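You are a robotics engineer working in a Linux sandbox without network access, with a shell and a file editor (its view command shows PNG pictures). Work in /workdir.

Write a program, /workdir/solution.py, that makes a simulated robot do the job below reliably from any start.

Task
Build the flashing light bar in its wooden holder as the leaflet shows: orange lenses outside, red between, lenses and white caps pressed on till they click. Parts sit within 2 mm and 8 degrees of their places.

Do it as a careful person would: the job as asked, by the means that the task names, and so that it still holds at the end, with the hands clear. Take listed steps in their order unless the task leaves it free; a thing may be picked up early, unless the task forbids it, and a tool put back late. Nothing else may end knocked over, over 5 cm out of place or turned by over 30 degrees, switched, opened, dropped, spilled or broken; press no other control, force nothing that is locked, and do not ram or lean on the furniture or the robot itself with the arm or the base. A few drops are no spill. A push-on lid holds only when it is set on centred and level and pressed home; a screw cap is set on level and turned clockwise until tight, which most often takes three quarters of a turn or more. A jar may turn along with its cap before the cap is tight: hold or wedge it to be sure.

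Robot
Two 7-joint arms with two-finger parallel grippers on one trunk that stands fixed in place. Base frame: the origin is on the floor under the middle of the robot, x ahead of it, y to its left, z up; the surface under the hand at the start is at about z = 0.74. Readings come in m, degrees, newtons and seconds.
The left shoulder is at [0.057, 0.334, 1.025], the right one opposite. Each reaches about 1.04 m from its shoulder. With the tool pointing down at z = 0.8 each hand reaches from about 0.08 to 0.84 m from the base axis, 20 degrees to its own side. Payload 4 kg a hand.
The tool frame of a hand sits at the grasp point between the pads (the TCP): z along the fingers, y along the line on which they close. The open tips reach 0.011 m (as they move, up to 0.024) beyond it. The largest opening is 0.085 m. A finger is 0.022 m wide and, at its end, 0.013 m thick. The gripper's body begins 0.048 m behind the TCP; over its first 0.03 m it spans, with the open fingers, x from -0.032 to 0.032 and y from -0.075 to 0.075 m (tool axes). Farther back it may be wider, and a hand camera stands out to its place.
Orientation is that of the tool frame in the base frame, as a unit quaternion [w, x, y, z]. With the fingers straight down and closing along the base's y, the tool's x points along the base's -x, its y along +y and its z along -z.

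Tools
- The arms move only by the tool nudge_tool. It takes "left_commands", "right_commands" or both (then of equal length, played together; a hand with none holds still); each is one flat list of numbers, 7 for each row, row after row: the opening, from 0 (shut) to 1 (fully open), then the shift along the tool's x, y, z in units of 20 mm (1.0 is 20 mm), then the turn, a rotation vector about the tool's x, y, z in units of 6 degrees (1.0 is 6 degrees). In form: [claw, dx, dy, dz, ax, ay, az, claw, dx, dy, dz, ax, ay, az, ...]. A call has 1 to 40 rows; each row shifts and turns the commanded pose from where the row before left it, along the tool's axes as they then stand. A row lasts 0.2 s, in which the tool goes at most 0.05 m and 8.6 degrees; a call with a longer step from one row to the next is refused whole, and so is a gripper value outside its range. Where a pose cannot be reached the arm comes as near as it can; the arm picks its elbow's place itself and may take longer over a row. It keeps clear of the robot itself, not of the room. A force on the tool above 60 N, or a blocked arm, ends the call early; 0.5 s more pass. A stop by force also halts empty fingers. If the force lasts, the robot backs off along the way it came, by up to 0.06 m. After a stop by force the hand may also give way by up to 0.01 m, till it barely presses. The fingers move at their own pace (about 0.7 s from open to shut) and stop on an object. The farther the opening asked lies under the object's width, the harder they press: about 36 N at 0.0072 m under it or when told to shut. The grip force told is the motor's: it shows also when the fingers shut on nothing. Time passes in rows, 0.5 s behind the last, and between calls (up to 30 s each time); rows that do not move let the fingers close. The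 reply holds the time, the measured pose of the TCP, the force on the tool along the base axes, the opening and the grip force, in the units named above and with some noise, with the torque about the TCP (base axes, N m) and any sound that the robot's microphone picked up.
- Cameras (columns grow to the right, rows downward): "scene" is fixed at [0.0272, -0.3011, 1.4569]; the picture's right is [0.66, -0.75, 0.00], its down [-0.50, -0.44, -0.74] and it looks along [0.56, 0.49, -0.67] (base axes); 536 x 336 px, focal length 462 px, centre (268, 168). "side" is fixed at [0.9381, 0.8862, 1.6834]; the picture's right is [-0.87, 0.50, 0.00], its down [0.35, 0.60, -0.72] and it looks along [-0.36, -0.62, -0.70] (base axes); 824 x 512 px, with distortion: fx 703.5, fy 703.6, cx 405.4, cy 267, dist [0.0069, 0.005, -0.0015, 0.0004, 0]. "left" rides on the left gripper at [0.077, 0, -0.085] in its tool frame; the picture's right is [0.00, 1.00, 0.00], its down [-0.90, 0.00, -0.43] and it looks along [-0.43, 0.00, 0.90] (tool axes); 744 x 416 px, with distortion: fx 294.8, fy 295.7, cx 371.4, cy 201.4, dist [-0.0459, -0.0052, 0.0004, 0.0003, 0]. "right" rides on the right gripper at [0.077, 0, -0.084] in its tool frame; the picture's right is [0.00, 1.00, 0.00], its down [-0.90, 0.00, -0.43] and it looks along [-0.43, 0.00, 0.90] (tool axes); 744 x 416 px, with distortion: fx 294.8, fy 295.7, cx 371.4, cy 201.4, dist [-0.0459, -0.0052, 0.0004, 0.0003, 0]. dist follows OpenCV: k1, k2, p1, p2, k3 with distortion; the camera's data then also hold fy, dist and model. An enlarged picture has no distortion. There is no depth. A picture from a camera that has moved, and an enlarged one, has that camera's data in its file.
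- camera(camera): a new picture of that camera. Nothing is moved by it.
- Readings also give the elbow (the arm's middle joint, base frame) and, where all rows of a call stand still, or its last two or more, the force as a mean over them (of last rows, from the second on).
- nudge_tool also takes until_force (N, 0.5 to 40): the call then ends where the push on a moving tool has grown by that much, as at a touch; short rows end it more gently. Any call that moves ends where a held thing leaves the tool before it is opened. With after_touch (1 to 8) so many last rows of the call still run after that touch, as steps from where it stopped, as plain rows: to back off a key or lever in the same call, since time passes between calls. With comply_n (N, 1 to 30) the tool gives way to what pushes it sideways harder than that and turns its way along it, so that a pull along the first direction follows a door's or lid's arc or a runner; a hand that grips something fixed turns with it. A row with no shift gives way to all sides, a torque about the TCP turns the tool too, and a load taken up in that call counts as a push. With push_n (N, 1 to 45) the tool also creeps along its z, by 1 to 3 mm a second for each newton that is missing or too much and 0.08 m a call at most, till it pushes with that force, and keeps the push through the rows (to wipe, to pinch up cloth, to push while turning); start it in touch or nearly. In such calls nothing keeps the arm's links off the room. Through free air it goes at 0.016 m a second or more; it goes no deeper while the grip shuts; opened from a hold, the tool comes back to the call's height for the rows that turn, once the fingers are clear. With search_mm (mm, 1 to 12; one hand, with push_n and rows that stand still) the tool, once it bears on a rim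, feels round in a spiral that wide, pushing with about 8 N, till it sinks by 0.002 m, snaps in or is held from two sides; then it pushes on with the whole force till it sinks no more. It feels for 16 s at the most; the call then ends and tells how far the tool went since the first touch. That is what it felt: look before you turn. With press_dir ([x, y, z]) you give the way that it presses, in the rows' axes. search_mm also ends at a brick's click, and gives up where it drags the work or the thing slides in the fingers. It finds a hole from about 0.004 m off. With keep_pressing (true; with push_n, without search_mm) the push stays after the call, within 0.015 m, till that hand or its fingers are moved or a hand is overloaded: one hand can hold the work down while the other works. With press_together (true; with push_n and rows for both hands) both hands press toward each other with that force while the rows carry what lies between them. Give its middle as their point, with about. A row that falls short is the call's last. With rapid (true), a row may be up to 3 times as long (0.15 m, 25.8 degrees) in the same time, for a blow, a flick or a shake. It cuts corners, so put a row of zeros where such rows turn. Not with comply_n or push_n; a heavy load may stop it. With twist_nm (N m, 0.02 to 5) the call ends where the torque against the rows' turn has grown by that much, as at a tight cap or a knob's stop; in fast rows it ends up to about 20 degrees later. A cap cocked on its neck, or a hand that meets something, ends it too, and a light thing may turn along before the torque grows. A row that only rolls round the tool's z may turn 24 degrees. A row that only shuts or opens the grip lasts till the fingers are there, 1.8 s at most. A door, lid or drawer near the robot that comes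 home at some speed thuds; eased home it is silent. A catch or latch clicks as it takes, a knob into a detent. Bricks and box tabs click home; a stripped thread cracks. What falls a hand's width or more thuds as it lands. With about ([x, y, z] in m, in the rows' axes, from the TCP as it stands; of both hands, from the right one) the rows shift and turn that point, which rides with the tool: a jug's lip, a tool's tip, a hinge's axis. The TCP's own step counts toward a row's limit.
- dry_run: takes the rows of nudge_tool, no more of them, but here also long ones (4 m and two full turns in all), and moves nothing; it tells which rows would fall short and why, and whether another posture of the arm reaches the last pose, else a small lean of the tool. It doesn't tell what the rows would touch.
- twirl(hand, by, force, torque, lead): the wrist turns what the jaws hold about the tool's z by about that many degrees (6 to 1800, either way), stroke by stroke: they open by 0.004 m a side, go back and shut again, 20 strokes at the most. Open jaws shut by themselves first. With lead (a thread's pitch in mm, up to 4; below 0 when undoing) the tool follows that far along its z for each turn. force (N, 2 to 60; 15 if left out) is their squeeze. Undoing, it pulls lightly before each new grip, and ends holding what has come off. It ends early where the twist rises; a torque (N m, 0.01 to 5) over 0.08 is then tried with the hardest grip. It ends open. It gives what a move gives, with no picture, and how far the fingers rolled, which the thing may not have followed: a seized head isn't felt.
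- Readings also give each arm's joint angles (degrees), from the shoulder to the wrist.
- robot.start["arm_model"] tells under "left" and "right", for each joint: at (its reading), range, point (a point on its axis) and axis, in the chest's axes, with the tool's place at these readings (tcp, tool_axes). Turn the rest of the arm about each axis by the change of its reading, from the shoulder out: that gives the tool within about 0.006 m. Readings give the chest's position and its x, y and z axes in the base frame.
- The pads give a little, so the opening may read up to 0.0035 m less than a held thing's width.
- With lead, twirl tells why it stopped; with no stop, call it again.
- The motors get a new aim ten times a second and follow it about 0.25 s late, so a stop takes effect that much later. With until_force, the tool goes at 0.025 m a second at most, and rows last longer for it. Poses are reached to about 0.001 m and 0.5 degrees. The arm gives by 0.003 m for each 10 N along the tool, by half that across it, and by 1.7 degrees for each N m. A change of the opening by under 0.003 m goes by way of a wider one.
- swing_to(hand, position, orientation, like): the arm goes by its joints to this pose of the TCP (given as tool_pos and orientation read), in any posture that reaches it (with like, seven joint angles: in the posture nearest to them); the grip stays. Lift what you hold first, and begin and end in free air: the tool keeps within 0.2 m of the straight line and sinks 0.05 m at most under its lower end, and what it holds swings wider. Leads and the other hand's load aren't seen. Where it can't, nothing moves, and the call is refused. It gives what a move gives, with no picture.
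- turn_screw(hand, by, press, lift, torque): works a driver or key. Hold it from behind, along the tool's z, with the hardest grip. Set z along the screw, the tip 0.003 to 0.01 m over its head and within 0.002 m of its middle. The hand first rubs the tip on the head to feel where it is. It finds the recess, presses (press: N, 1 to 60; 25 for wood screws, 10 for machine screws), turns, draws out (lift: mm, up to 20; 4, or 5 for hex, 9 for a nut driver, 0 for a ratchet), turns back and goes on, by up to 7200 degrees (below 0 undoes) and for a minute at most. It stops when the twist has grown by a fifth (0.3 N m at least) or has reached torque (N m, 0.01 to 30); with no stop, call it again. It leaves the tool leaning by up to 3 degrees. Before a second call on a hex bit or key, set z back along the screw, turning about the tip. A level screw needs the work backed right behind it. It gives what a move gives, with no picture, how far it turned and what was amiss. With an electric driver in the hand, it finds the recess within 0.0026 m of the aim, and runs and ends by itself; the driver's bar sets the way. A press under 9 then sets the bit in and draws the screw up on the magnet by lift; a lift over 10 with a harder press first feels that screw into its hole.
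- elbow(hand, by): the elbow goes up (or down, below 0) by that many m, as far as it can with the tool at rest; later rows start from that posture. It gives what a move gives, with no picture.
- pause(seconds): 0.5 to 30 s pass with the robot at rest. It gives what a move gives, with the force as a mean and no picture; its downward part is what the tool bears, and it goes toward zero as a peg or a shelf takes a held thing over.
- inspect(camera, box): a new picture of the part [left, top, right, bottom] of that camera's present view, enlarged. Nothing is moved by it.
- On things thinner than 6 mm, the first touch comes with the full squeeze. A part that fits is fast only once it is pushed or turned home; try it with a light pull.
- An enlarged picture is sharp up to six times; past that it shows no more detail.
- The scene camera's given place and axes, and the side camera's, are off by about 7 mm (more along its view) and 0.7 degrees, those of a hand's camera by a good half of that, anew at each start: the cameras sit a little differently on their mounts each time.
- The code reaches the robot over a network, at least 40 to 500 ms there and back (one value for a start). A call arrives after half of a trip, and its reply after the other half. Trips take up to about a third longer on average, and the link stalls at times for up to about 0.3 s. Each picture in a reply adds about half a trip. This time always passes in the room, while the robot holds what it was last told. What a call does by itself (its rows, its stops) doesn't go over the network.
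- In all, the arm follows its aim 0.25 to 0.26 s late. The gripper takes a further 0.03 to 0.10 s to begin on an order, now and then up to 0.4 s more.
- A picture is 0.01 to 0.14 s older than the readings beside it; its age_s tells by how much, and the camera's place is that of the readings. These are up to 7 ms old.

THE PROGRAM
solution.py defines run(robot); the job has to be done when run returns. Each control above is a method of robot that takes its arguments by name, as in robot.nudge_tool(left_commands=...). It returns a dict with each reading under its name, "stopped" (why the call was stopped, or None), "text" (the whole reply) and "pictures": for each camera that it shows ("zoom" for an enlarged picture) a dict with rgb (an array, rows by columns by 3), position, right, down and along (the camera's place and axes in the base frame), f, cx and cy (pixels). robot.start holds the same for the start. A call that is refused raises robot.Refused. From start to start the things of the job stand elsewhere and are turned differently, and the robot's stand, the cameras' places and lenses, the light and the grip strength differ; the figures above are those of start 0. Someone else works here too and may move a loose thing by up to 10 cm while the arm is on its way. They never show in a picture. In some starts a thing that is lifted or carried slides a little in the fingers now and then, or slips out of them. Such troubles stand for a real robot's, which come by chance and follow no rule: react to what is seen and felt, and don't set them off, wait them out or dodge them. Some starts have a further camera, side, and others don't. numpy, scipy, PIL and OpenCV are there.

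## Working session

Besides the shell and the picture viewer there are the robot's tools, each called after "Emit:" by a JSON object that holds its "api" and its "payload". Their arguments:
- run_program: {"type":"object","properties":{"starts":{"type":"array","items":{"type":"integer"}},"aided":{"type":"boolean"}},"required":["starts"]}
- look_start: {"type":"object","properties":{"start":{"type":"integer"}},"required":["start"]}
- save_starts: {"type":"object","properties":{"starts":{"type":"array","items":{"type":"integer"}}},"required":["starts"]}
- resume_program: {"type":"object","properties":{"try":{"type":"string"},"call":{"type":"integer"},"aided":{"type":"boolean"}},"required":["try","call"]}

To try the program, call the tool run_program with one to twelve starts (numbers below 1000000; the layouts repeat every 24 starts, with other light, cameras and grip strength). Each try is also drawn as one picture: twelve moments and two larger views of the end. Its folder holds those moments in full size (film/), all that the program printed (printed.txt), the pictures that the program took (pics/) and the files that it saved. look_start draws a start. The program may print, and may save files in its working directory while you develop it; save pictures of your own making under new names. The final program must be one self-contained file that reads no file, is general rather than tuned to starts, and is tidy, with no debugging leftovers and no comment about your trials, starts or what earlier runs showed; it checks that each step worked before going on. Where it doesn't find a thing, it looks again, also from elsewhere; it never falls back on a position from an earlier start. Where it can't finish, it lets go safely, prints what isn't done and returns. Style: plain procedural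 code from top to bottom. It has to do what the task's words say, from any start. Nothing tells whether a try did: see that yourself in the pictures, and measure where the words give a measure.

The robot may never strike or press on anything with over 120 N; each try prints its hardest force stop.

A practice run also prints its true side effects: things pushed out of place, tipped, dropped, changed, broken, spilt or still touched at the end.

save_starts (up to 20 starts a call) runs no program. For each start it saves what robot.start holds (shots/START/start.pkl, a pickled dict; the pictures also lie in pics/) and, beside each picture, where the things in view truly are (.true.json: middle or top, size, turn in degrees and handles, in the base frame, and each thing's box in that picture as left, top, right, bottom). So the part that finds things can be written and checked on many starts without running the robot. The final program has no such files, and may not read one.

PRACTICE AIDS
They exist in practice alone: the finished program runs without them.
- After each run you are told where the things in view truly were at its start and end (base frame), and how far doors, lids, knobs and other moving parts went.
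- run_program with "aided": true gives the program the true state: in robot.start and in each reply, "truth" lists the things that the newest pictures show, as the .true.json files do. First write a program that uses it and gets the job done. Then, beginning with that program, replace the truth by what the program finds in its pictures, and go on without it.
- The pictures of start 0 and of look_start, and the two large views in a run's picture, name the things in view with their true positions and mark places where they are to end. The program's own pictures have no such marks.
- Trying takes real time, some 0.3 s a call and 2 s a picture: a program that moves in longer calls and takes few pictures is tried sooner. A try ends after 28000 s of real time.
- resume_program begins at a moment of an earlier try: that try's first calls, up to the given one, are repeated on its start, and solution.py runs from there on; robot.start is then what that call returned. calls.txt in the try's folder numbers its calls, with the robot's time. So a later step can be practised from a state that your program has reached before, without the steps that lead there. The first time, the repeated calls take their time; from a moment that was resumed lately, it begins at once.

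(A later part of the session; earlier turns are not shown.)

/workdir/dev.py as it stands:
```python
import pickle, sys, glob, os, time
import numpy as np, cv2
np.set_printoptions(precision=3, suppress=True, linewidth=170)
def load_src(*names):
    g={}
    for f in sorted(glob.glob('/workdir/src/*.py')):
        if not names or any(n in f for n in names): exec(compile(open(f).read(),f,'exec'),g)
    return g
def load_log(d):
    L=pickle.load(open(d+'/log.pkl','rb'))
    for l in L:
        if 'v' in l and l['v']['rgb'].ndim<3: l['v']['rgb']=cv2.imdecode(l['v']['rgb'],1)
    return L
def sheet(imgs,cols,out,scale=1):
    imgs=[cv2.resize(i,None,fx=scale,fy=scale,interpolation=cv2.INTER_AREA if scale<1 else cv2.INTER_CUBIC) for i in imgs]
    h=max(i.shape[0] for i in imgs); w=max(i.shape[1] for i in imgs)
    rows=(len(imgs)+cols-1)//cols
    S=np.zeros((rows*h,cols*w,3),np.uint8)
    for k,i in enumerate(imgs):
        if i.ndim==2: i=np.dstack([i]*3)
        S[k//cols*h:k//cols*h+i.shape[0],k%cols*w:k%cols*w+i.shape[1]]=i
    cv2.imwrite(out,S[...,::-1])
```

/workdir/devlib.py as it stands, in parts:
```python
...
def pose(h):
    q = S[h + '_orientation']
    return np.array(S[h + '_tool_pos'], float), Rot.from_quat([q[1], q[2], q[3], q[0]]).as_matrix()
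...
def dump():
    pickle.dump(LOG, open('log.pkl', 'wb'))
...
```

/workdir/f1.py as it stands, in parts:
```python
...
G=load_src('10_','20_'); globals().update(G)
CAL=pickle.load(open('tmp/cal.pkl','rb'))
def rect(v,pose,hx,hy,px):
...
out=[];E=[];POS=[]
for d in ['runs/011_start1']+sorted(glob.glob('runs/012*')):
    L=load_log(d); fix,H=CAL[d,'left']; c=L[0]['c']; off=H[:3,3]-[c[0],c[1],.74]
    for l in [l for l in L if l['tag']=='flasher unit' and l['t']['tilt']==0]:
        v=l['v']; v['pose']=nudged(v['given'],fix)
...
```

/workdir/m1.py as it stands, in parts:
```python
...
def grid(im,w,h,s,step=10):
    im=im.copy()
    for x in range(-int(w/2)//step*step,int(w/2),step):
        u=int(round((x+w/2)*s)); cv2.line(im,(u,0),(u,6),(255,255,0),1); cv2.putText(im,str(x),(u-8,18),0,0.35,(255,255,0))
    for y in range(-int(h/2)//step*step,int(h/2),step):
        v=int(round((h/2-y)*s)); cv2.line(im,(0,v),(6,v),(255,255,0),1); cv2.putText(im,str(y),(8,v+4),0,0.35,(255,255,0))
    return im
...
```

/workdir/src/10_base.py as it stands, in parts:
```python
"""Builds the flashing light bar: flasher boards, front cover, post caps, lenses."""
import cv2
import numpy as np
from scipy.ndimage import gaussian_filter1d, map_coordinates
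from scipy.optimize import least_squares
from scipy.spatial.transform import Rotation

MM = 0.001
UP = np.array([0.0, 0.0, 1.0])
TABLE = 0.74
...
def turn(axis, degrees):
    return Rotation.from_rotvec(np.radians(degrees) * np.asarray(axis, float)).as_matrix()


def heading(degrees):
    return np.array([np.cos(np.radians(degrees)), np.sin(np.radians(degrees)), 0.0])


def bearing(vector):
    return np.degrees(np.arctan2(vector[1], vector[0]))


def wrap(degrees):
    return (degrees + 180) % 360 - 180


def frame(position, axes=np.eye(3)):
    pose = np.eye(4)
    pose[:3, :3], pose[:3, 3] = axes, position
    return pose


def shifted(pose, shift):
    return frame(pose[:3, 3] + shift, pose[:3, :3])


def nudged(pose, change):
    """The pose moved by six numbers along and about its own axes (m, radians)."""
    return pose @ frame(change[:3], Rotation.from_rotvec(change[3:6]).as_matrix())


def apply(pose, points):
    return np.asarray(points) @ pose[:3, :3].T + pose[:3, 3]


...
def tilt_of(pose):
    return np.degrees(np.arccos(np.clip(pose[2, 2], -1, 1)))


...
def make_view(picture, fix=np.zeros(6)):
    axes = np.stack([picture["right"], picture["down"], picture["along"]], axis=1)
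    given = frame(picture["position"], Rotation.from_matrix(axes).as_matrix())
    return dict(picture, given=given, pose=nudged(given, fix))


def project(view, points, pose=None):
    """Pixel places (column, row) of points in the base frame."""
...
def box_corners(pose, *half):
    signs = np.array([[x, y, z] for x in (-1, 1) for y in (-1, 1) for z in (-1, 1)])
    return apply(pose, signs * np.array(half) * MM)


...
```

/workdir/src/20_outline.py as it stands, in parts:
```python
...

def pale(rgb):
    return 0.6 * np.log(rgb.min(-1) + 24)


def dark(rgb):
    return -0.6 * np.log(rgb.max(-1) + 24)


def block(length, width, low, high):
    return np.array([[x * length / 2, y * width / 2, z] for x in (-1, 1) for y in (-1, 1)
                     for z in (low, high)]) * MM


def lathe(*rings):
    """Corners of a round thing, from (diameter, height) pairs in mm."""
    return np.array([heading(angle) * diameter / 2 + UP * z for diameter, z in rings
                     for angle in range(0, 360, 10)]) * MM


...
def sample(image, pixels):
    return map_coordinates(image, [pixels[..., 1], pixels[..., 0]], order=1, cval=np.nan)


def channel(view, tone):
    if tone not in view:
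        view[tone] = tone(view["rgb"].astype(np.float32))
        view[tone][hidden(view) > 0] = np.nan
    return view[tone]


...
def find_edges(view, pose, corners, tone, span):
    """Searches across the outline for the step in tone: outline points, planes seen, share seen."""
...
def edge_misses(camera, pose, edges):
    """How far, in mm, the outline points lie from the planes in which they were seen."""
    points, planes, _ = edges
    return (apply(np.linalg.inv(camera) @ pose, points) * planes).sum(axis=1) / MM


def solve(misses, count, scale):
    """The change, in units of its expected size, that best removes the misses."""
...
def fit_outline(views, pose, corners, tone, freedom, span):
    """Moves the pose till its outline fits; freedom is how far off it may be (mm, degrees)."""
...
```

View /workdir/tmp/a.png

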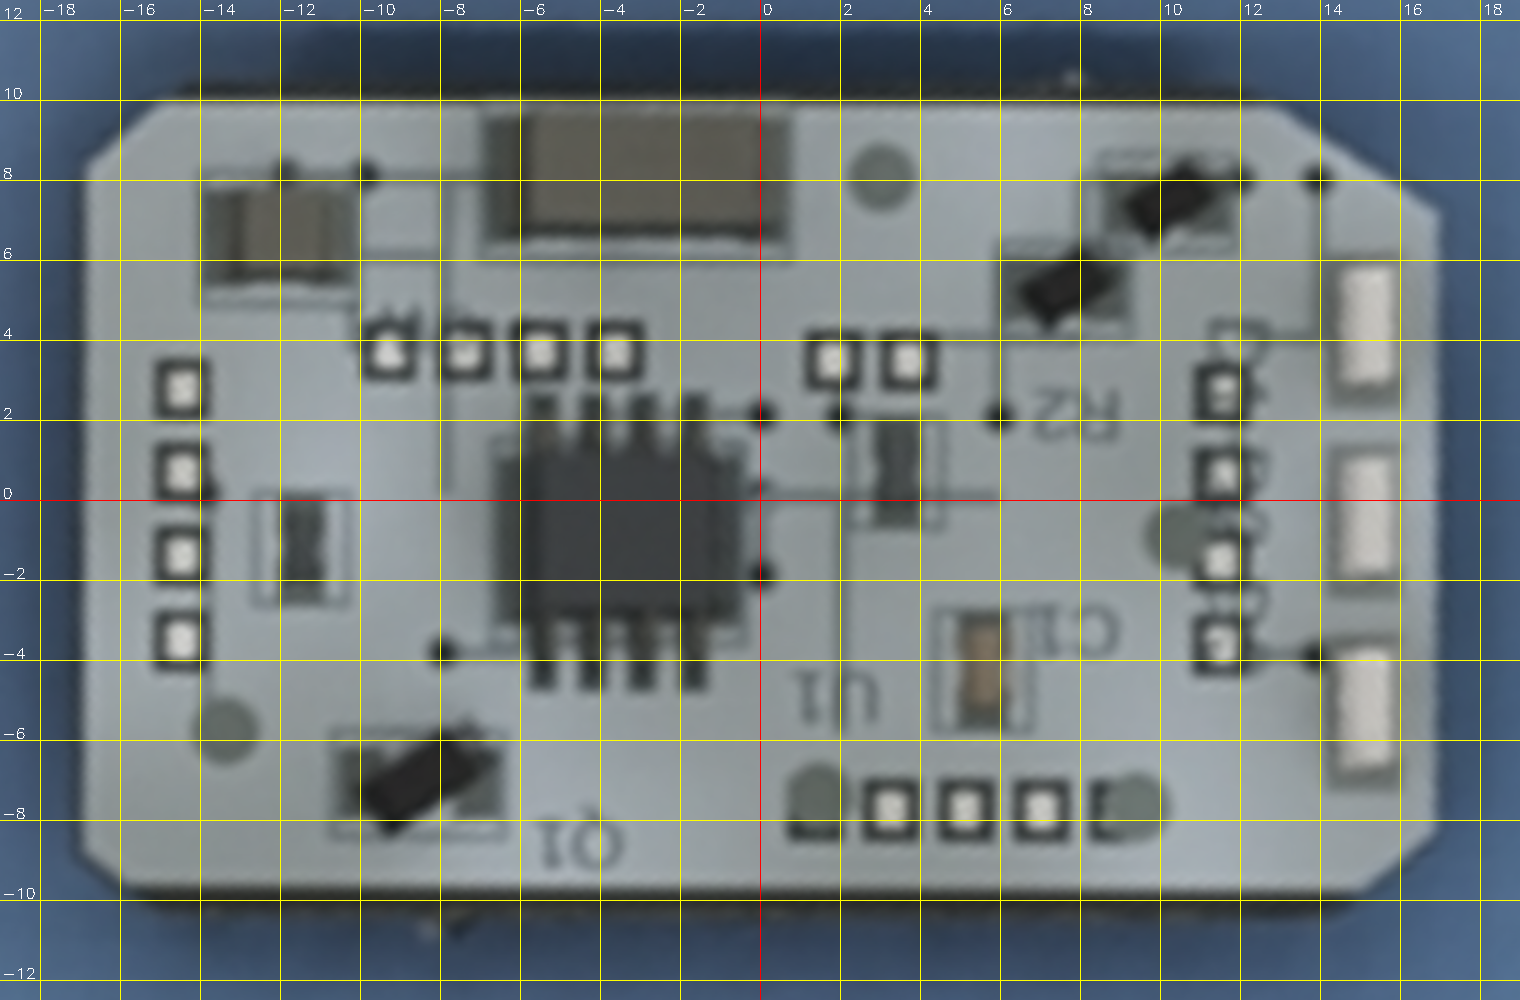

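```bash
cd /workdir && python3 - <<'EOF'
from dev import *
for d in ('runs/008_start0','runs/009_start0'):
    L=pickle.load(open(d+'/log.pkl','rb'))
    print(d,[(i,l['tag'],l['cam']) for i,l in enumerate(L)], L[0].keys(), L[0]['pic'].keys())
A=pickle.load(open('runs/008_start0/log.pkl','rb'))+pickle.load(open('runs/009_start0/log.pkl','rb'))
im=[]
for i,l in enumerate(A):
    r=l['pic']['rgb'].copy(); cv2.putText(r,'%d %s'%(i,l['tag']),(5,30),0,1,(255,255,0),2); im.append(r)
sheet(im,4,'tmp/a.png',0.6)
EOF
```

```text
runs/008_start0 [(0, '', 'left'), (1, '', 'left'), (2, '', 'left'), (3, '', 'left')] dict_keys(['tag', 'cam', 'box', 'pic', 'state']) dict_keys(['position', 'right', 'down', 'along', 'f', 'cx', 'cy', 'age_s', 'rgb'])
runs/009_start0 [(0, '', 'left'), (1, '', 'left'), (2, '', 'left'), (3, 'coverhand', 'left'), (4, '', 'left'), (5, '', 'left'), (6, '', 'left'), (7, '', 'left'), (8, '', 'left'), (9, '', 'left'), (10, '', 'left'), (11, '', 'left')] dict_keys(['tag', 'cam', 'box', 'pic', 'state']) dict_keys(['position', 'right', 'down', 'along', 'f', 'cx', 'cy', 'age_s', 'rgb'])
```

View /workdir/tmp/a.png

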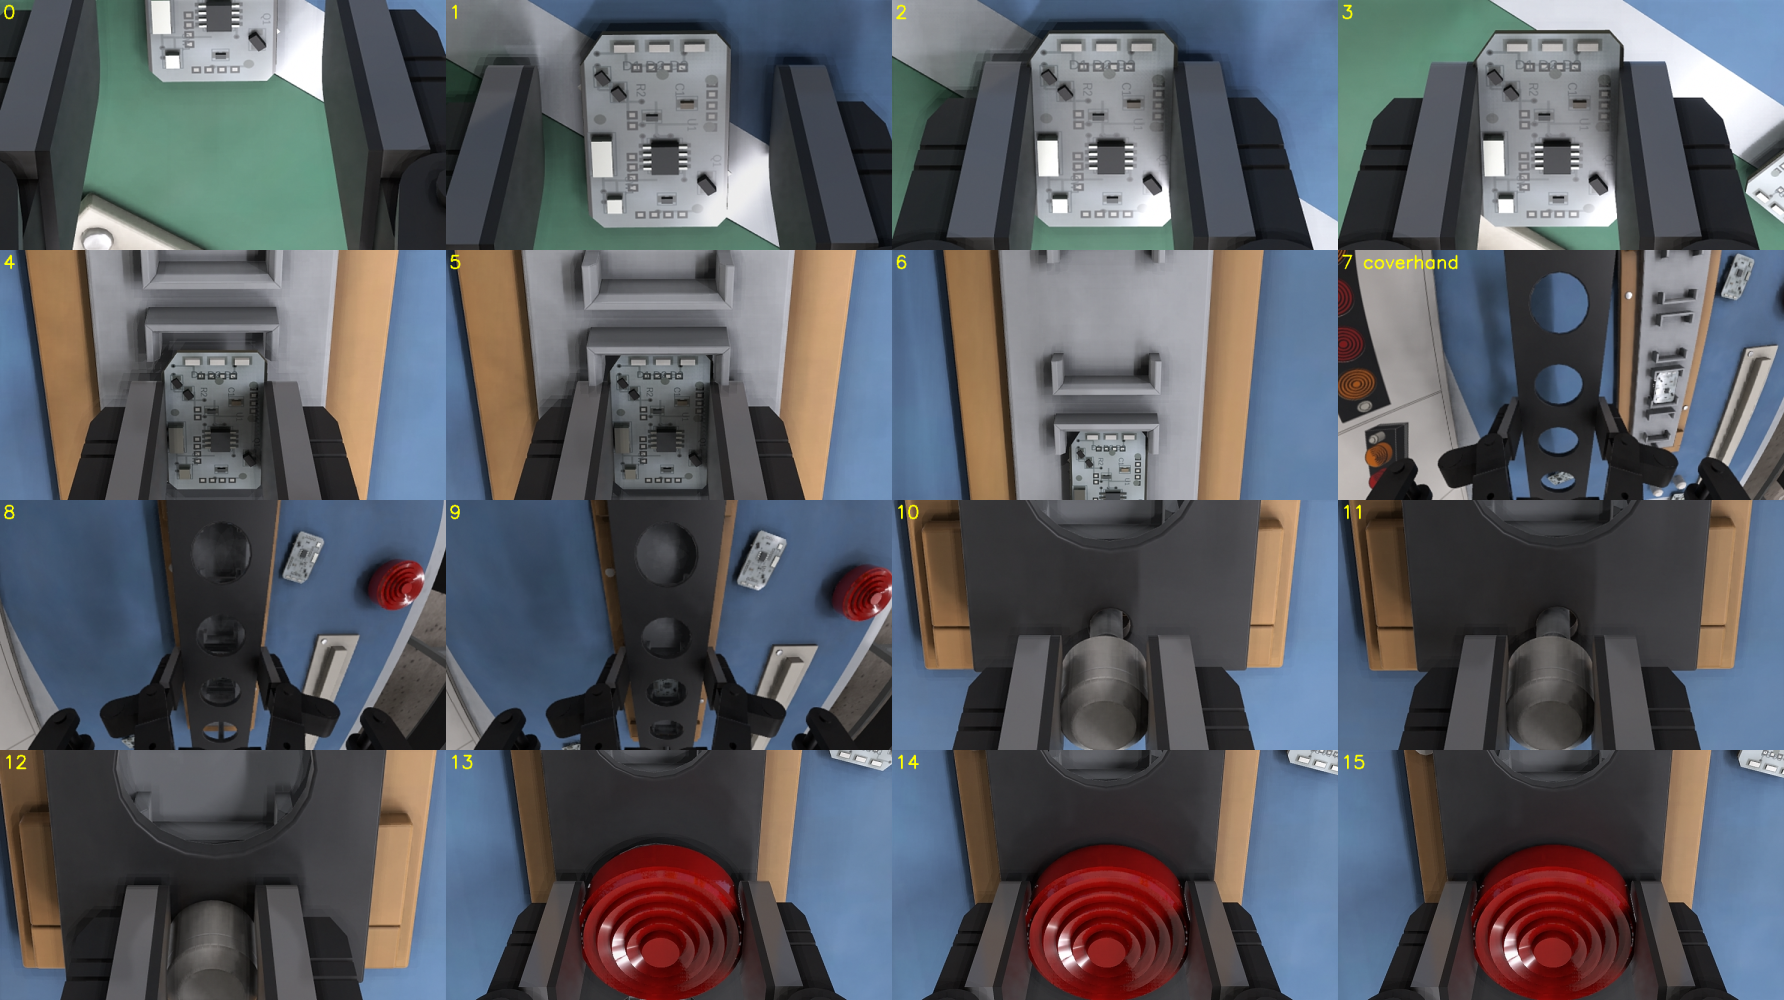

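```bash
cd /workdir && python3 - <<'EOF'
import re
s=open('src/20_outline.py').read()
s=s.replace('''def pale(rgb):
    return 0.6 * np.log(rgb.min(-1) + 24)


def dark(rgb):
    return -0.6 * np.log(rgb.max(-1) + 24)
''','''def colourful(rgb):
    return np.ptp(rgb, axis=-1) / (rgb.max(-1) + rgb.min(-1) + 16)


def dark(rgb):
    return -0.6 * np.log(rgb.max(-1) + 24)


def black(rgb):
    return dark(rgb) - colourful(rgb)


def white(rgb):
    return -dark(rgb) - 1.5 * colourful(rgb)
''')
open('src/20_outline.py','w').write(s)
EOF
cat > p1.py <<'EOF'
from dev import *
G=load_src('10_','20_'); globals().update(G)
CAL=pickle.load(open('tmp/cal.pkl','rb'))
def inview(v,p):
    q=project(v,box_corners(frame(p),20,20,10)); h,w=v['rgb'].shape[:2]
    return (q>0).all() and (q<[w,h]).all()
def run(word,tone,shape,g0,sg):
  items=[]
  for d in ['runs/011_start1']+sorted(glob.glob('runs/012*')):
    L=load_log(d); c=L[0]['c']
    import json
    T={}
    for l in L:
        for t in l['truth'] or []:
            if word in t['name'] and t['tilt']==0: T[tuple(t['centre'])]=t
    for h in ('left','right'):
        fix,H=CAL[d,h]; off=H[:3,3]-[c[0],c[1],.74]
        V=[l['v'] for l in L if l['h']==h]
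        for v in V: v['pose']=nudged(v['given'],fix)
        for p,t in T.items():
            p=np.array(p)+off; W=[v for v in V if word=='cover' or inview(v,p)]
            if len(W)<2: continue
            P=frame([p[0],p[1],H[2,3]],turn(UP,t['yaw']))
            Q,q=fit_outline(W,P,shape(g0),tone,[3,3,.01,.01,.01,3 if word=='cover' else .01],4)
            items.append([W,Q,q,P])
  print(word,len(items),'q',np.percentile([i[2] for i in items],[0,10,50,90]))
  g=np.array(g0,float)
  for it in range(4):
    obs=[]
    for I in items:
        W,Q=I[:2]
        I[1],I[2]=fit_outline(W,Q,shape(g),tone,[3,3,.01,.01,.01,3 if word=='cover' else .01],2); Q=I[1]
        for v in W:
            e=find_edges(v,Q,shape(g),tone,2*MM); 
            if len(e[0])>20: obs.append((v,Q,e))
    def f(x):
        C=shape(g+x*sg); r=[]
        for v,Q,e in obs:
            Lc=apply(np.linalg.inv(v['pose'])@Q,C); n=e[1]*-np.sign(e[1]@Lc.mean(0))[:,None]
            if word=='cover':
                p=e[0].copy(); g2=g+x*sg; p[:,0]*=g2[0]/g[0]; p[:,1]*=g2[1]/g[1]; p[:,2]=(g2[2]+(p[:,2]/MM-g[2])*(g2[3]-g2[2])/(g[3]-g[2]))*MM
                r.append(edge_misses(v['pose'],Q,(p,e[1],0)))
            else: r.append((Lc@n.T).max(0)/MM)
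        return np.concatenate(r)
    x=solve(f,len(g),0.3); g=g+x*sg; print(g,np.median(abs(f(x))))
  print('q',np.percentile([i[2] for i in items],[0,10,50,90]),'err',np.mean([(i[1]-i[3])[:2,3]/MM for i in items],0),np.std([(i[1]-i[3])[:2,3]/MM for i in items],0))
run('lens',warm,lambda g:lathe((30,0),(g[0],g[1]),(g[0],g[2]),(g[3],g[4]),(8,20)),[39,5,12,28,17],1.)
run('cap',white,lambda g:lathe((g[0],g[1]),(g[0],g[2]),(12,14)),[15,0,12.5],1.)
run('cover',black,lambda g:block(*g),[226,52,0,16],1.)
EOF
python3 p1.py
```

```text
lens 49 q [0.    0.575 0.711 0.874]
[38.723  4.436 13.342 30.212 16.69 ] 0.32634285778392674
[38.579  4.106 14.082 30.818 16.686] 0.25252229156104367
[38.518  4.037 14.37  31.96  16.597] 0.1960006796688884
[38.494  4.081 14.508 32.449 16.457] 0.1811152728727367
q [0.    0.688 0.936 1.   ] err [ 0.118 -0.101] [0.749 0.57 ]
cap 19 q [0.592 0.621 0.767 0.877]
[14.959  0.278 11.489] 0.29045191929175973
[14.976  0.25  11.379] 0.2624601826327906
[14.979  0.225 11.346] 0.2600512902007446
[14.982  0.215 11.328] 0.2593949831482986
q [0.627 0.697 0.829 0.901] err [-0.025 -0.037] [0.651 0.327]
cover 18 q [0.464 0.602 0.709 0.801]
[225.952  52.159   0.43   14.946] 0.17915319351091696
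[225.481  52.098   0.433  14.862] 0.1635920793264939
[225.204  52.054   0.406  14.886] 0.15393718131914008
[225.094  52.032   0.398  14.91 ] 0.15509418884251253
q [0.465 0.67  0.969 0.994] err [-0.217  0.274] [0.368 0.699]
```

```bash
cd /workdir && sed -i 's/^run(.lens.*$//; s/^run(.cover.*$//; s/^run(.cap.*$/run("cap",white,lambda g:lathe((g[0],g[1]),(g[0],g[2]),(g[3],g[4])),[15,0,11,11,14],1.)/' p1.py && python3 p1.py
cat > src/30_finding.py <<'EOF'


# ---------------------------------------------------------------- the things and how they are found

HOLDER = block(255.2, 80.4, 1.2, 6.9)
PLATE = block(225.2, 52.2, 9.2, 12.8)
REST = block(226, 34, 0, 3)
SHAPES = {
    "flasher": block(34, 21, 0, 6),
    "cover": block(225.2, 52, 0.4, 14.9),
    "cap": lathe((15, 0.2), (15, 11), (11.4, 14)),
    "lens": lathe((30, 0), (38.5, 4), (38.5, 14.5), (32.4, 16.5), (8, 20)),
}
TONES = {"cover": black, "cap": white, "lens": warm}
CHIP = np.array([-3.5, -1.0, 6.0]) * MM
BOARD_MARKS = (                # middle, size and height over the board in mm, and darkness
    (-3.5, -1.0, 5.8, 4.2, 0.7, 1.0), (-3.55, -1.0, 4.5, 7.4, 0.3, 0.55),
    (10.2, 7.3, 2.8, 1.6, 0.4, 0.9), (7.5, 5.2, 2.8, 1.6, 0.4, 0.9), (-8.5, -7.0, 3.6, 2.0, 0.4, 0.9),
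    (-11.45, -1.2, 1.2, 2.7, 0.2, 0.7), (3.35, 0.7, 1.2, 2.8, 0.2, 0.7), (5.6, -4.3, 1.3, 2.9, 0.3, 0.5),
    (-14.45, -0.35, 1.4, 7.7, 0, 0.35), (-6.45, 3.7, 7.1, 1.4, 0, 0.4), (2.75, 3.5, 3.3, 1.4, 0, 0.4),
    (11.55, -0.5, 1.5, 7.8, 0, 0.45), (5.4, -7.7, 9.4, 1.5, 0, 0.4),
    (-13.4, -5.8, 1.5, 1.5, 0, 0.35), (3.0, 8.05, 1.5, 1.5, 0, 0.35),
)


def on_grid(view, image, xs, ys, z):
    """The image as seen from above on a level plane; rows run along x."""
    points = np.stack(np.broadcast_arrays(xs[:, None], ys[None, :], z), axis=-1)
    return sample(image, project(view, points))


def matches(view, tone, layers, middle, half, pixel, yaws, least):
    """Poses, best first, at which the picture seen from above looks like the layers' footprints."""
    xs, ys = (middle[i] + np.arange(-half[i], half[i], pixel) for i in (0, 1))
    outer = layers[0][0]
    soft = cv2.GaussianBlur(channel(view, tone), (0, 0), 1.0)
    image = on_grid(view, soft, xs, ys, TABLE + outer[:, 2].mean())
    known = np.isfinite(image)
    if not known.any():
        return []
    image = np.where(known, image, np.median(image[known])).astype(np.float32)
    rim = int(min(outer[:, 1].max() * 0.7, 12 * MM) / pixel)
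    radius = int(np.linalg.norm(outer[:, :2], axis=1).max() / pixel) + rim + 1
    scores = []
    for yaw in yaws:
        pattern = np.zeros((2 * radius + 1,) * 2, np.float32)
        for corners, value in layers:
            flat = np.round((corners @ turn(UP, yaw).T)[:, 1::-1] / pixel + radius).astype(np.int32)
            cv2.fillConvexPoly(pattern, cv2.convexHull(flat), value)
        weight = cv2.dilate(np.float32(pattern > 0), cv2.getStructuringElement(cv2.MORPH_ELLIPSE, (2 * rim + 1,) * 2))
        weight /= weight.sum()
        pattern -= (pattern * weight).sum()
        pattern *= weight / np.sqrt((pattern ** 2 * weight).sum())
        spread = cv2.filter2D(image ** 2, -1, weight) - cv2.filter2D(image, -1, weight) ** 2
        scores.append(cv2.filter2D(image, -1, pattern) / np.sqrt(np.maximum(spread, 0) + 0.002) * known)
    best = np.max(scores, axis=0)
    peaks = np.argwhere((best > least) & (best == cv2.dilate(best, np.ones((2 * rim + 3,) * 2))))
    peaks = sorted(map(tuple, peaks), key=lambda peak: -best[peak])[:40]
    return [(frame([xs[i], ys[j], TABLE], turn(UP, yaws[np.argmax([s[i, j] for s in scores])])), best[i, j])
            for i, j in peaks]


def board_print(blur):
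    """Points on a flasher's face, and how dark a picture with that blur (mm) shows them."""
    x, y = (grid.ravel() for grid in np.meshgrid(np.arange(-15.6, 15.6, 1.2 * blur), np.arange(-9, 9.1, 1.2 * blur)))
    plain = ~((y > 5.4) & (x > -15) & (x < 1.6)) & (abs(x) + abs(y) < 21.5)      # the metal parts glare
    x, y = x[plain], y[plain]
    darkness, z = np.zeros_like(x), np.full_like(x, 5.3)
    for cx, cy, length, width, height, strength in BOARD_MARKS:
        share = ndtr((length / 2 - abs(x - cx)) / blur) * ndtr((width / 2 - abs(y - cy)) / blur)
        darkness = np.maximum(darkness, share * strength)
        z = np.maximum(z, 5.3 + height * (share > 0.08))
    return np.stack([x, y, z], axis=1) * MM, darkness


def print_misses(view, pose, blur):
    """A function that tells, for poses near this one, how the picture differs from the board's print."""
    points, darkness = board_print(blur)
    scale = view["f"] * MM / np.linalg.norm(view["pose"][:3, 3] - pose[:3, 3])
    key = ("grey", round(blur * scale * 2) / 2)
    if key not in view:
        view[key] = cv2.GaussianBlur(-view["rgb"].astype(np.float32).mean(-1), (0, 0), max(key[1], 0.5))
    shading = np.linalg.qr(np.c_[np.ones(len(points)), points[:, :2]])[0]

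    def normalised(values):
        values = values - (values @ shading) @ shading.T
        return values / (np.linalg.norm(values, axis=-1, keepdims=True) + 1e-6)

    def misses(poses):
        world = points @ np.swapaxes(poses[..., :3, :3], -1, -2) + poses[..., None, :3, 3]
        return normalised(np.nan_to_num(sample(view[key], project(view, world)))) - normalised(darkness)
    return misses


def fit_print(view, pose, freedom, blurs=(1.0, 0.5)):
    """Moves a flasher's pose till its print fits; gives the pose and the correlation."""
    units = np.append(np.multiply(freedom[:3], MM), np.radians(freedom[3:]))
    change = np.zeros(6)
    for blur in blurs:
        misses = print_misses(view, pose, blur)
        change = least_squares(lambda x: np.append(x, misses(nudged(pose, x * units)) * 30), change,
                               jac="3-point", x_scale=1, max_nfev=15).x
    fitted = nudged(pose, change * units)
    return fitted, 1 - (misses(fitted) ** 2).sum() / 2


BOARD_ATTITUDES = np.array([turn(heading(way), tilt) @ turn(UP, yaw) for yaw in range(0, 360, 12)
                            for tilt, ways in ((0, 1), (22, 6), (44, 10)) for way in np.arange(ways) * 360 / ways])


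def flasher_at(view, chip):
    """The best pose for a flasher whose chip may show at this point, and how well it fits."""
    poses = np.tile(np.eye(4), (len(BOARD_ATTITUDES), 1, 1))
    poses[:, :3, :3], poses[:, :3, 3] = BOARD_ATTITUDES, chip - BOARD_ATTITUDES @ CHIP
    scores = 1 - (print_misses(view, poses[0], 1.4)(poses) ** 2).sum(axis=1) / 2
    if scores.max() < 0.72:
        return poses[0], 0
    return max((fit_print(view, poses[i], (4, 4, 8, 25, 25, 15)) for i in np.argsort(-scores)[:4]),
               key=lambda fit: fit[1])
EOF
sed -i 's/^from scipy.spatial.transform import Rotation/from scipy.spatial.transform import Rotation\nfrom scipy.special import ndtr/' src/10_base.py
cat > f2.py <<'EOF'
from dev import *
G=load_src('10_','20_','30_'); globals().update(G)
CAL=pickle.load(open('tmp/cal.pkl','rb'))
tag=sys.argv[1]
for d in ['runs/011_start1']+sorted(glob.glob('runs/012*')):
    L=load_log(d); fix,H=CAL[d,'left']; c=L[0]['c']; off=H[:3,3]-[c[0],c[1],.74]
    T={tuple(t['centre']):t for l in L for t in l['truth'] or [] if t['name']=='flasher unit'}
    for l in [l for l in L if l['tag']==tag]:
        v=l['v']; v['pose']=nudged(v['given'],fix); t0=time.time()
        mid=l['t'] if tag=='survey' else l['t']['centre']
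        C=matches(v,dark,[(lathe((6,6)),1)],mid,(0.14,0.22) if tag=='survey' else (0.02,0.02),0.7*MM,[0],0.5)
        s=''
        for P,sc in C:
            Q,q=flasher_at(v,P[:3,3]+UP*6*MM)
            cen=apply(Q,[0,0,.003]); t=min(T.values(),key=lambda t:np.linalg.norm(cen-t['centre']))
            e=(cen-off-t['centre'])/MM
            if np.linalg.norm(P[:2,3]-off[:2]-apply(frame(t['centre'],turn(UP,t['yaw'])),CHIP)[:2])<5*MM or q>0.75 and np.linalg.norm(e)<15: s+='\n    blob %.2f q %.2f err %s yaw %.1f tilt %.0f/%d'%(sc,q,np.round(e,1),wrap(bearing(Q[:,0])-t['yaw']),tilt_of(Q),t['tilt'])
            elif q>0.5: s+=' [false %.2f]'%q
        print(d[9:],len(C),'%.1fs'%(time.time()-t0),s.replace('\n','') if tag!='survey' else s)
EOF
python3 f2.py 'flasher unit'
```

```text
cap 19 q [0.642 0.732 0.887 0.926]
[15.011  0.044 10.98   9.182 14.115] 0.24059149910079528
[15.023 -0.002 10.948  7.717 14.497] 0.22955710803785814
[15.025 -0.025 10.937  7.707 14.502] 0.22772914335787015
[15.026 -0.033 10.929  7.704 14.505] 0.22714006970887302
q [0.665 0.751 0.902 0.973] err [0.047 0.152] [0.605 0.267]
start1 2 0.9s     blob 0.81 q 0.90 err [-0.3 -0.2 -0.4] yaw 0.6 tilt 5/0
start1 1 0.7s     blob 0.82 q 0.91 err [ 1.3 -0.4 -2.5] yaw 0.7 tilt 2/0
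start1 2 0.8s     blob 0.79 q 0.91 err [-0.  -0.  -1.8] yaw 0.4 tilt 6/0
start1 2 0.8s     blob 0.81 q 0.90 err [ 0.7 -0.4 -2.4] yaw 0.1 tilt 6/0
start10 2 0.7s     blob 0.83 q 0.90 err [-0.1 -0.7 -1. ] yaw -0.9 tilt 5/0
start10 3 0.7s     blob 0.82 q 0.90 err [-0.1 -0.1 -0.7] yaw 0.4 tilt 5/0
start10 2 0.7s     blob 0.82 q 0.90 err [ 0.6 -0.5 -2.3] yaw 0.5 tilt 5/0
start10 2 0.6s     blob 0.85 q 0.91 err [-0.4  0.   0.8] yaw -0.0 tilt 3/0
start2 4 0.7s     blob 0.75 q 0.90 err [-0.3 -0.3  0.8] yaw 0.5 tilt 3/0
start2 5 0.7s     blob 0.79 q 0.91 err [ 0.2  0.2 -2.2] yaw 0.1 tilt 6/0
start2 2 0.7s     blob 0.84 q 0.90 err [ 0.2 -0.4 -1.8] yaw 0.9 tilt 5/0
start2 1 0.7s     blob 0.81 q 0.91 err [-0.8  0.1  0.3] yaw 1.2 tilt 3/0
start2 2 0.8s     blob 0.81 q 0.90 err [ 0.3  0.7 -1.8] yaw 0.3 tilt 6/0
start4 2 0.8s     blob 0.73 q 0.90 err [0.  0.3 0.7] yaw 1.0 tilt 3/0
start4 2 0.8s     blob 0.75 q 0.90 err [ 1.2  0.  -2.4] yaw 0.4 tilt 6/0
start4 2 0.8s     blob 0.78 q 0.91 err [-0.2 -0.4  1. ] yaw 0.1 tilt 18/17
start4 2 1.0s     blob 0.80 q 0.91 err [-0.2 -0.8  0.7] yaw 0.7 tilt 19/17
start4 2 0.7s     blob 0.76 q 0.90 err [-0.8 -0.4  1.2] yaw 0.7 tilt 3/0
start5 3 0.7s     blob 0.82 q 0.90 err [ 0.2  0.9 -4. ] yaw -0.3 tilt 7/0
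start5 1 0.7s     blob 0.72 q 0.86 err [ 0.3 -0.3 -5.1] yaw 0.9 tilt 31/34
start5 3 0.7s     blob 0.78 q 0.89 err [-0.5  0.4 -4. ] yaw 0.2 tilt 31/34
start5 2 0.9s     blob 0.81 q 0.90 err [-1.1  0.6  0.9] yaw 0.6 tilt 15/14
start5 4 0.7s     blob 0.78 q 0.91 err [-0.7  0.3  0.9] yaw 1.2 tilt 21/14
start5 2 0.6s     blob 0.81 q 0.90 err [-0.5 -0.4 -0.5] yaw -0.5 tilt 5/0
start6 2 0.8s     blob 0.78 q 0.90 err [-0.1  0.6 -1.4] yaw -0.1 tilt 4/0
start6 2 0.8s     blob 0.78 q 0.90 err [ 0.5 -0.  -0.9] yaw -0.9 tilt 3/0
start6 1 0.6s     blob 0.79 q 0.91 err [-0.1  0.5  1. ] yaw 0.4 tilt 2/0
start6 2 0.7s     blob 0.77 q 0.90 err [-0.6  0.5  0.5] yaw 0.6 tilt 5/0
start7 2 0.7s     blob 0.78 q 0.91 err [ 0.  -0.2 -0.3] yaw -0.1 tilt 3/0
start7 2 0.7s     blob 0.80 q 0.91 err [-0.7  0.1  0.6] yaw -0.4 tilt 3/0
start7 2 0.8s     blob 0.80 q 0.90 err [ 0.5  0.4 -2.7] yaw 0.2 tilt 6/0
start7 2 0.6s     blob 0.80 q 0.90 err [ 0.2 -0.4 -0.8] yaw 0.4 tilt 5/0
start8 2 0.7s     blob 0.81 q 0.91 err [ 0.5 -0.3 -1.9] yaw 1.1 tilt 39/41
start8 3 0.7s     blob 0.81 q 0.91 err [ 0.4 -0.2 -1.5] yaw 1.5 tilt 40/41
start8 2 0.6s     blob 0.83 q 0.90 err [-0.7 -1.4  0.6] yaw 0.5 tilt 4/0
start8 2 0.7s     blob 0.79 q 0.90 err [ 0.4  0.1 -2.2] yaw 0.0 tilt 4/0
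start8 1 0.6s     blob 0.82 q 0.90 err [ 0.8 -0.1 -2.5] yaw 0.6 tilt 5/0
start9 2 0.6s     blob 0.80 q 0.90 err [ 0.   0.4 -1.5] yaw 0.6 tilt 4/0
start9 2 0.7s     blob 0.85 q 0.91 err [ 0.5 -0.5 -2.7] yaw -0.4 tilt 11/14
start9 3 0.7s     blob 0.82 q 0.91 err [ 0.1 -0.2 -1.1] yaw -0.8 tilt 11/14
start9 2 0.6s     blob 0.82 q 0.91 err [-0.4 -0.4 -0. ] yaw 0.6 tilt 4/0
start9 1 0.7s     blob 0.81 q 0.90 err [-0.1  0.3  1.5] yaw -0.4 tilt 3/0
```

```bash
cd /workdir && cat > f3.py <<'EOF'
from dev import *
G=load_src('10_','20_','30_'); globals().update(G)
CAL=pickle.load(open('tmp/cal.pkl','rb'))
TOP=np.array([[17,-8.3,5.3],[15,-9.85,5.3],[-15.6,-9.85,5.3],[-17,-8.8,5.3],[-17,8.3,5.3],[-15,9.85,5.3],[12.8,9.85,5.3],[17,7.2,5.3]])*MM
def bright(rgb): return rgb.min(-1)/150
D=[];E=[]
for d in ['runs/011_start1']+sorted(glob.glob('runs/012*')):
    L=load_log(d); fix,H=CAL[d,'left']; c=L[0]['c']; off=H[:3,3]-[c[0],c[1],.74]
    for l in [l for l in L if l['tag']=='flasher unit' and l['t']['tilt']==0 and l['t']['centre'][2]<.745]:
        v=l['v']; v['pose']=nudged(v['given'],fix)
        t=l['t']; P=frame(np.array(t['centre'])+[0,0,-0.003]+off,turn(UP,t['yaw']))
        Q,q=fit_outline([v],P,TOP,bright,[3,3,.01,.01,.01,3],3)
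        Q2,q2=fit_outline([v],Q,TOP,bright,[3,3,10,.01,.01,3],2)
        E.append(np.r_[(Q[:3,3]-P[:3,3])/MM,wrap(bearing(Q[:,0])-t['yaw']),q,(Q2[2,3]-Q[2,3])/MM])
        if q>0.85: D.append((v,Q2))
print(len(D),np.mean(E,0),np.std(E,0))
D0=pickle.load(open('tmp/D0.pkl','rb'))
fix=np.r_[np.array([-0.3,-2.0,-3.5])*MM,np.radians([0.1,0.62,0.1])]
A=pickle.load(open('runs/008_start0/log.pkl','rb'))[1:]+pickle.load(open('runs/009_start0/log.pkl','rb'))[:2]
for l in A:
    v=make_view(l['pic'],fix); s=l['state']; w,x,y,z=s['left_orientation']; T=frame(s['left_tool_pos'],Rotation.from_quat([x,y,z,w]).as_matrix())
    P=T@frame([0,0,.0255],np.diag([1.,-1,-1]))
    Q,q=fit_print(v,P,(4,4,4,1,1,5)); Q2,q2=fit_outline([v],Q,TOP,bright,[3,3,.5,.01,.01,3],1.5)
    print(q,(np.linalg.inv(T)@Q)[:3,3]/MM,q2,(np.linalg.inv(T)@Q2)[:3,3]/MM)
    D+= [(v,Q2)]*1
for v,Q in D:
    for k in [k for k in v if callable(k)]: del v[k]
pickle.dump(D,open('tmp/boards.pkl','wb'))
EOF
python3 f3.py
```

```text
30 [-0.202 -0.118 -0.    -0.197  0.981 -1.117] [0.366 0.435 0.    0.351 0.023 0.304]
0.8366110778088902 [-2.567 -0.101 24.886] 0.9333333333333333 [-2.386  0.049 24.347]
0.6985877512934913 [-6.918 -0.222 30.439] 0.7416666666666667 [-6.24  -0.432 29.458]
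0.6978177074958537 [-6.909 -0.196 31.249] 0.7166666666666667 [-6.258 -0.416 30.305]
0.5326151162293427 [-1.671  0.051 27.61 ] 0.7833333333333333 [-1.305  0.019 26.81 ]
0.5524611308638216 [-1.475  0.387 27.455] 0.5833333333333334 [-1.069  0.365 26.712]
```

```bash
cd /workdir && cat > f4.py <<'EOF'
from dev import *
G=load_src('10_','20_','30_'); globals().update(G)
D=pickle.load(open('tmp/boards.pkl','rb'))
def rect(v,pose,hx,hy,px):
    xs,ys=np.meshgrid(np.arange(-hx,hx,px)+px/2,np.arange(-hy,hy,px)+px/2)
    q=project(v,apply(pose,np.stack([xs,-ys,0*xs+5.3],-1)*MM)).astype(np.float32)
    return cv2.remap(v['rgb'],q[...,0],q[...,1],cv2.INTER_CUBIC)
sheet([rect(v,Q,20,13,0.07) for v,Q in D[-6:]],3,'tmp/a.png')
EOF
python3 f4.py
```

```text
(no output)
```

View /workdir/tmp/a.png

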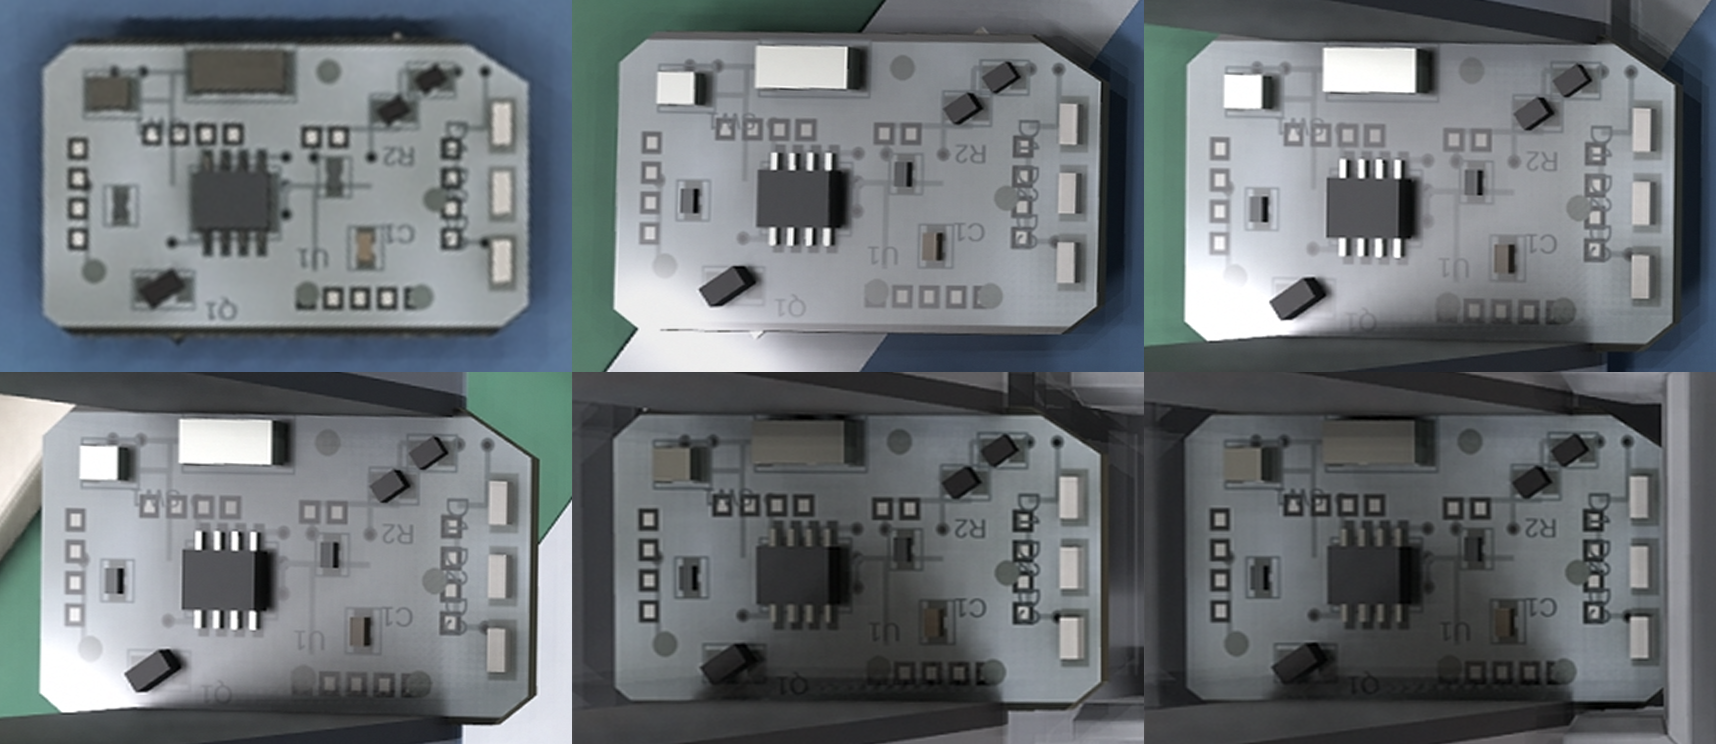

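```bash
cd /workdir && python3 - <<'EOF'
s=open('src/30_finding.py').read()
a=s.index('BOARD_MARKS = ('); b=s.index('def on_grid')
s=s[:a]+'''BOARD_MARKS = (                # middle, size, turn, height over the board, darkness
    *((-14.45, 2.75 - 2.08 * i, 1.4, 1.4, 0, 0, 0.7) for i in range(4)),
    *((11.55, 2.65 - 2.1 * i, 1.4, 1.4, 0, 0, 0.7) for i in range(4)),
    *((x, 3.6, 1.4, 1.4, 0, 0, 0.7) for x in (-9.3, -7.4, -5.5, -3.6, 1.8, 3.7)),
    *((x, -7.75, 1.4, 1.4, 0, 0, 0.7) for x in (3.25, 5.1, 7.0)),
    *((x, y, 1.5, 1.5, 0, 0, 0.35) for x, y in ((-13.4, -5.8), (3, 8.05), (10.4, -0.9), (1.4, -7.6), (9.3, -7.7))),
    *((x, y, 0.7, 0.7, 0, 0, 0.6) for x, y in ((0, 2.1), (2, 2.1), (6, 2.1), (0, -1.9), (-8, -3.9), (14, -3.9))),
    *((15.1, y, 1.9, 3.8, 0, 0, 0.25) for y in (4.3, -0.5, -5.3)),
    *((15.1, y, 1.2, 2.9, 0, 0.5, -0.25) for y in (4.3, -0.5, -5.3)),
    (-11.45, -1.2, 1.2, 2.4, 0, 0.2, 0.6), (3.35, 0.7, 1.2, 2.4, 0, 0.2, 0.6), (5.6, -4.3, 1.3, 2.7, 0, 0.3, 0.45),
    (10.2, 7.3, 2.4, 1.5, 30, 0.5, 1.1), (7.5, 5.2, 2.4, 1.5, 30, 0.5, 1.1), (-8.5, -7.0, 3.2, 1.8, 30, 0.5, 1.1),
    (-3.55, -1.0, 4.5, 7.2, 0, 0.3, 0.35), (-3.5, -1.0, 5.4, 4.1, 0, 0.7, 1.0),
)


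'''+s[b:]
a=s.index('def board_print'); b=s.index('def fit_print')
s=s[:a]+'''def band_pass(image, blur):
    return np.tanh((cv2.GaussianBlur(image, (0, 0), blur) - cv2.GaussianBlur(image, (0, 0), 2.5 * blur)) / 0.15)


@functools.cache
def board_print(blur):
    """Points on a flasher's face, and the detail that a picture with that blur (mm) shows there."""
    x, y = np.meshgrid(np.arange(-17, 17, 0.1), np.arange(-10, 10, 0.1))
    darkness, z = np.zeros_like(x), np.zeros_like(x)
    for cx, cy, length, width, angle, height, strength in BOARD_MARKS:
        local = ((x - cx) + 1j * (y - cy)) * np.exp(-1j * np.radians(angle))
        outside = np.maximum(abs(local.real) - length / 2, abs(local.imag) - width / 2)
        darkness[outside < 0] = strength
        z[outside < 0.6] = height
        if length == 1.4:
            darkness[outside < -0.3] = -0.2
    step = (slice(None, None, round(12 * blur)),) * 2
    x, y, z, detail = x[step], y[step], z[step], band_pass(darkness, 10 * blur)[step]
    keep = (abs(x) < 16.4 - blur) & (abs(y) < 9.3 - blur) & (abs(x) + abs(y) < 22.5 - blur)
    keep &= ~((y > 5.2 - blur) & (x < 1.6))                      # the metal parts there glare
    detail = detail[keep] - detail[keep].mean()
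    return np.stack([x, y, z + 5], axis=-1)[keep] * MM, detail / np.linalg.norm(detail)


def print_misses(view, pose, blur):
    """A function that tells, for poses near this one, how the picture differs from the board's print."""
    points, detail = board_print(blur)
    scale = view["f"] * MM / np.linalg.norm(view["pose"][:3, 3] - pose[:3, 3])
    key = max(round(blur * scale * 2) / 2, 0.5)
    if key not in view:
        view[key] = band_pass(-np.log(view["rgb"].astype(np.float32).mean(-1) + 10), key)

    def misses(poses):
        world = points @ np.swapaxes(poses[..., :3, :3], -1, -2) + poses[..., None, :3, 3]
        seen = np.nan_to_num(sample(view[key], project(view, world)))
        seen -= seen.mean(axis=-1, keepdims=True)
        return seen / (np.linalg.norm(seen, axis=-1, keepdims=True) + 1e-6) - detail
    return misses


'''+s[b:]
s=s.replace('blurs=(1.0, 0.5)','blurs=(1.0, 0.6, 0.3)').replace('print_misses(view, poses[0], 1.4)','print_misses(view, poses[0], 1.2)').replace('scores.max() < 0.72','scores.max() < 0.5')
open('src/30_finding.py','w').write(s)
s=open('src/10_base.py').read().replace('import cv2\n','import functools\n\nimport cv2\n'); open('src/10_base.py','w').write(s)
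EOF
cat > f4.py <<'EOF'
from dev import *
G=load_src('10_','20_','30_'); globals().update(G)
D=pickle.load(open('tmp/boards.pkl','rb'))
E=[]
for v,Q in D[:-5]:
    Q=shifted(Q,UP*.3*MM)
    P,q=fit_print(v,nudged(Q,np.r_[.001,.001,0,0,0,.05]),(4,4,8,25,25,15)); R=np.linalg.inv(Q)@P
    E.append(np.r_[R[:3,3]/MM,Rotation.from_matrix(R[:3,:3]).as_rotvec(degrees=True),q])
print(np.mean(E,0),np.std(E,0))
A=pickle.load(open('runs/008_start0/log.pkl','rb'))[1:]+pickle.load(open('runs/009_start0/log.pkl','rb'))[:2]
for l,(v,_) in zip(A,D[-5:]):
    s=l['state']; w,x,y,z=s['left_orientation']; T=frame(s['left_tool_pos'],Rotation.from_quat([x,y,z,w]).as_matrix())
    P=T@frame([-0.002,0,.0255],np.diag([1.,-1,-1]))
    Q,q=fit_print(v,P,(4,4,4,10,10,5)); R=np.diag([1.,-1,-1,1])@np.linalg.inv(T)@Q
    print('%.2f'%q,R[:3,3]/MM,Rotation.from_matrix(R[:3,:3]).as_rotvec(degrees=True))
EOF
python3 f4.py
```

```text
[ 0.033  0.025  0.795  1.143 -0.435  0.26   0.755] [0.133 0.371 0.468 4.508 1.044 0.133 0.018]
0.67 [ -1.401  -0.12  -22.947] [-1.394 -0.146  0.928]
0.64 [ -1.11   -0.108 -22.806] [-0.953 -0.02   0.437]
0.63 [ -0.821  -0.128 -23.243] [-0.97  -0.078  0.458]
0.67 [  0.99   -0.155 -23.576] [-0.409 -0.133  0.264]
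0.66 [  0.935  -0.489 -23.772] [-0.587 -0.279  0.266]
```

```bash
cd /workdir && cat > f5.py <<'EOF'
from dev import *
G=load_src('10_','20_','30_'); globals().update(G)
D=pickle.load(open('tmp/boards.pkl','rb'))
def rect(v,pose,hx,hy,px,z):
    xs,ys=np.meshgrid(np.arange(-hx,hx,px)+px/2,np.arange(-hy,hy,px)+px/2)
    q=project(v,apply(pose,np.stack([xs,-ys,0*xs+z],-1)*MM)).astype(np.float32)
    return cv2.remap(v['rgb'],q[...,0],q[...,1],cv2.INTER_CUBIC)
A=np.mean([rect(v,Q,19,12.5,0.025,5.3) for v,Q in D[:-5]],0).astype(np.uint8)
for cx,cy,l,w,a,h,s in BOARD_MARKS:
    b=cv2.boxPoints((((cx+19)*40,(12.5-cy)*40),(l*40,w*40),-a)).astype(np.int32); cv2.polylines(A,[b],True,(255,255,0),1)
sheet([A],1,'tmp/a.png')
# centres by local correlation
g=np.log(np.mean([rect(v,Q,19,12.5,0.05,5.3) for v,Q in D[:-5]],0).mean(-1)).astype(np.float32)
bp=cv2.GaussianBlur(g,(0,0),4)-cv2.GaussianBlur(g,(0,0),12)
for cx,cy,l,w,a,h,s in BOARD_MARKS:
    if l in(1.4,0.7):
        j,i=int((cx+19)*20),int((12.5-cy)*20); p=bp[i-7:i+8,j-7:j+8]*(1 if l==1.4 else -1); k=np.unravel_index(p.argmax(),p.shape)
        print('%.2f %.2f -> %.2f %.2f'%(cx,cy,(j-7+k[1]+.5)/20-19,12.5-(i-7+k[0]+.5)/20))
EOF
python3 f5.py
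```

```text
-14.45 2.75 -> -14.53 2.62
-14.45 0.67 -> -14.53 0.47
-14.45 -1.41 -> -14.53 -1.57
-14.45 -3.49 -> -14.53 -3.73
11.55 2.65 -> 11.68 2.72
11.55 0.55 -> 11.68 0.57
11.55 -1.55 -> 11.57 -1.57
11.55 -3.65 -> 11.68 -3.68
-9.30 3.60 -> -9.38 3.57
-7.40 3.60 -> -7.43 3.53
-5.50 3.60 -> -5.57 3.57
-3.60 3.60 -> -3.68 3.57
1.80 3.60 -> 1.82 3.43
3.70 3.60 -> 3.73 3.43
3.25 -7.75 -> 3.32 -7.88
5.10 -7.75 -> 5.18 -7.88
7.00 -7.75 -> 7.12 -7.88
0.00 2.10 -> 0.02 2.03
2.00 2.10 -> 1.98 1.97
6.00 2.10 -> 5.98 2.03
0.00 -1.90 -> 0.02 -1.97
-8.00 -3.90 -> -7.97 -3.98
14.00 -3.90 -> 13.98 -3.98
```

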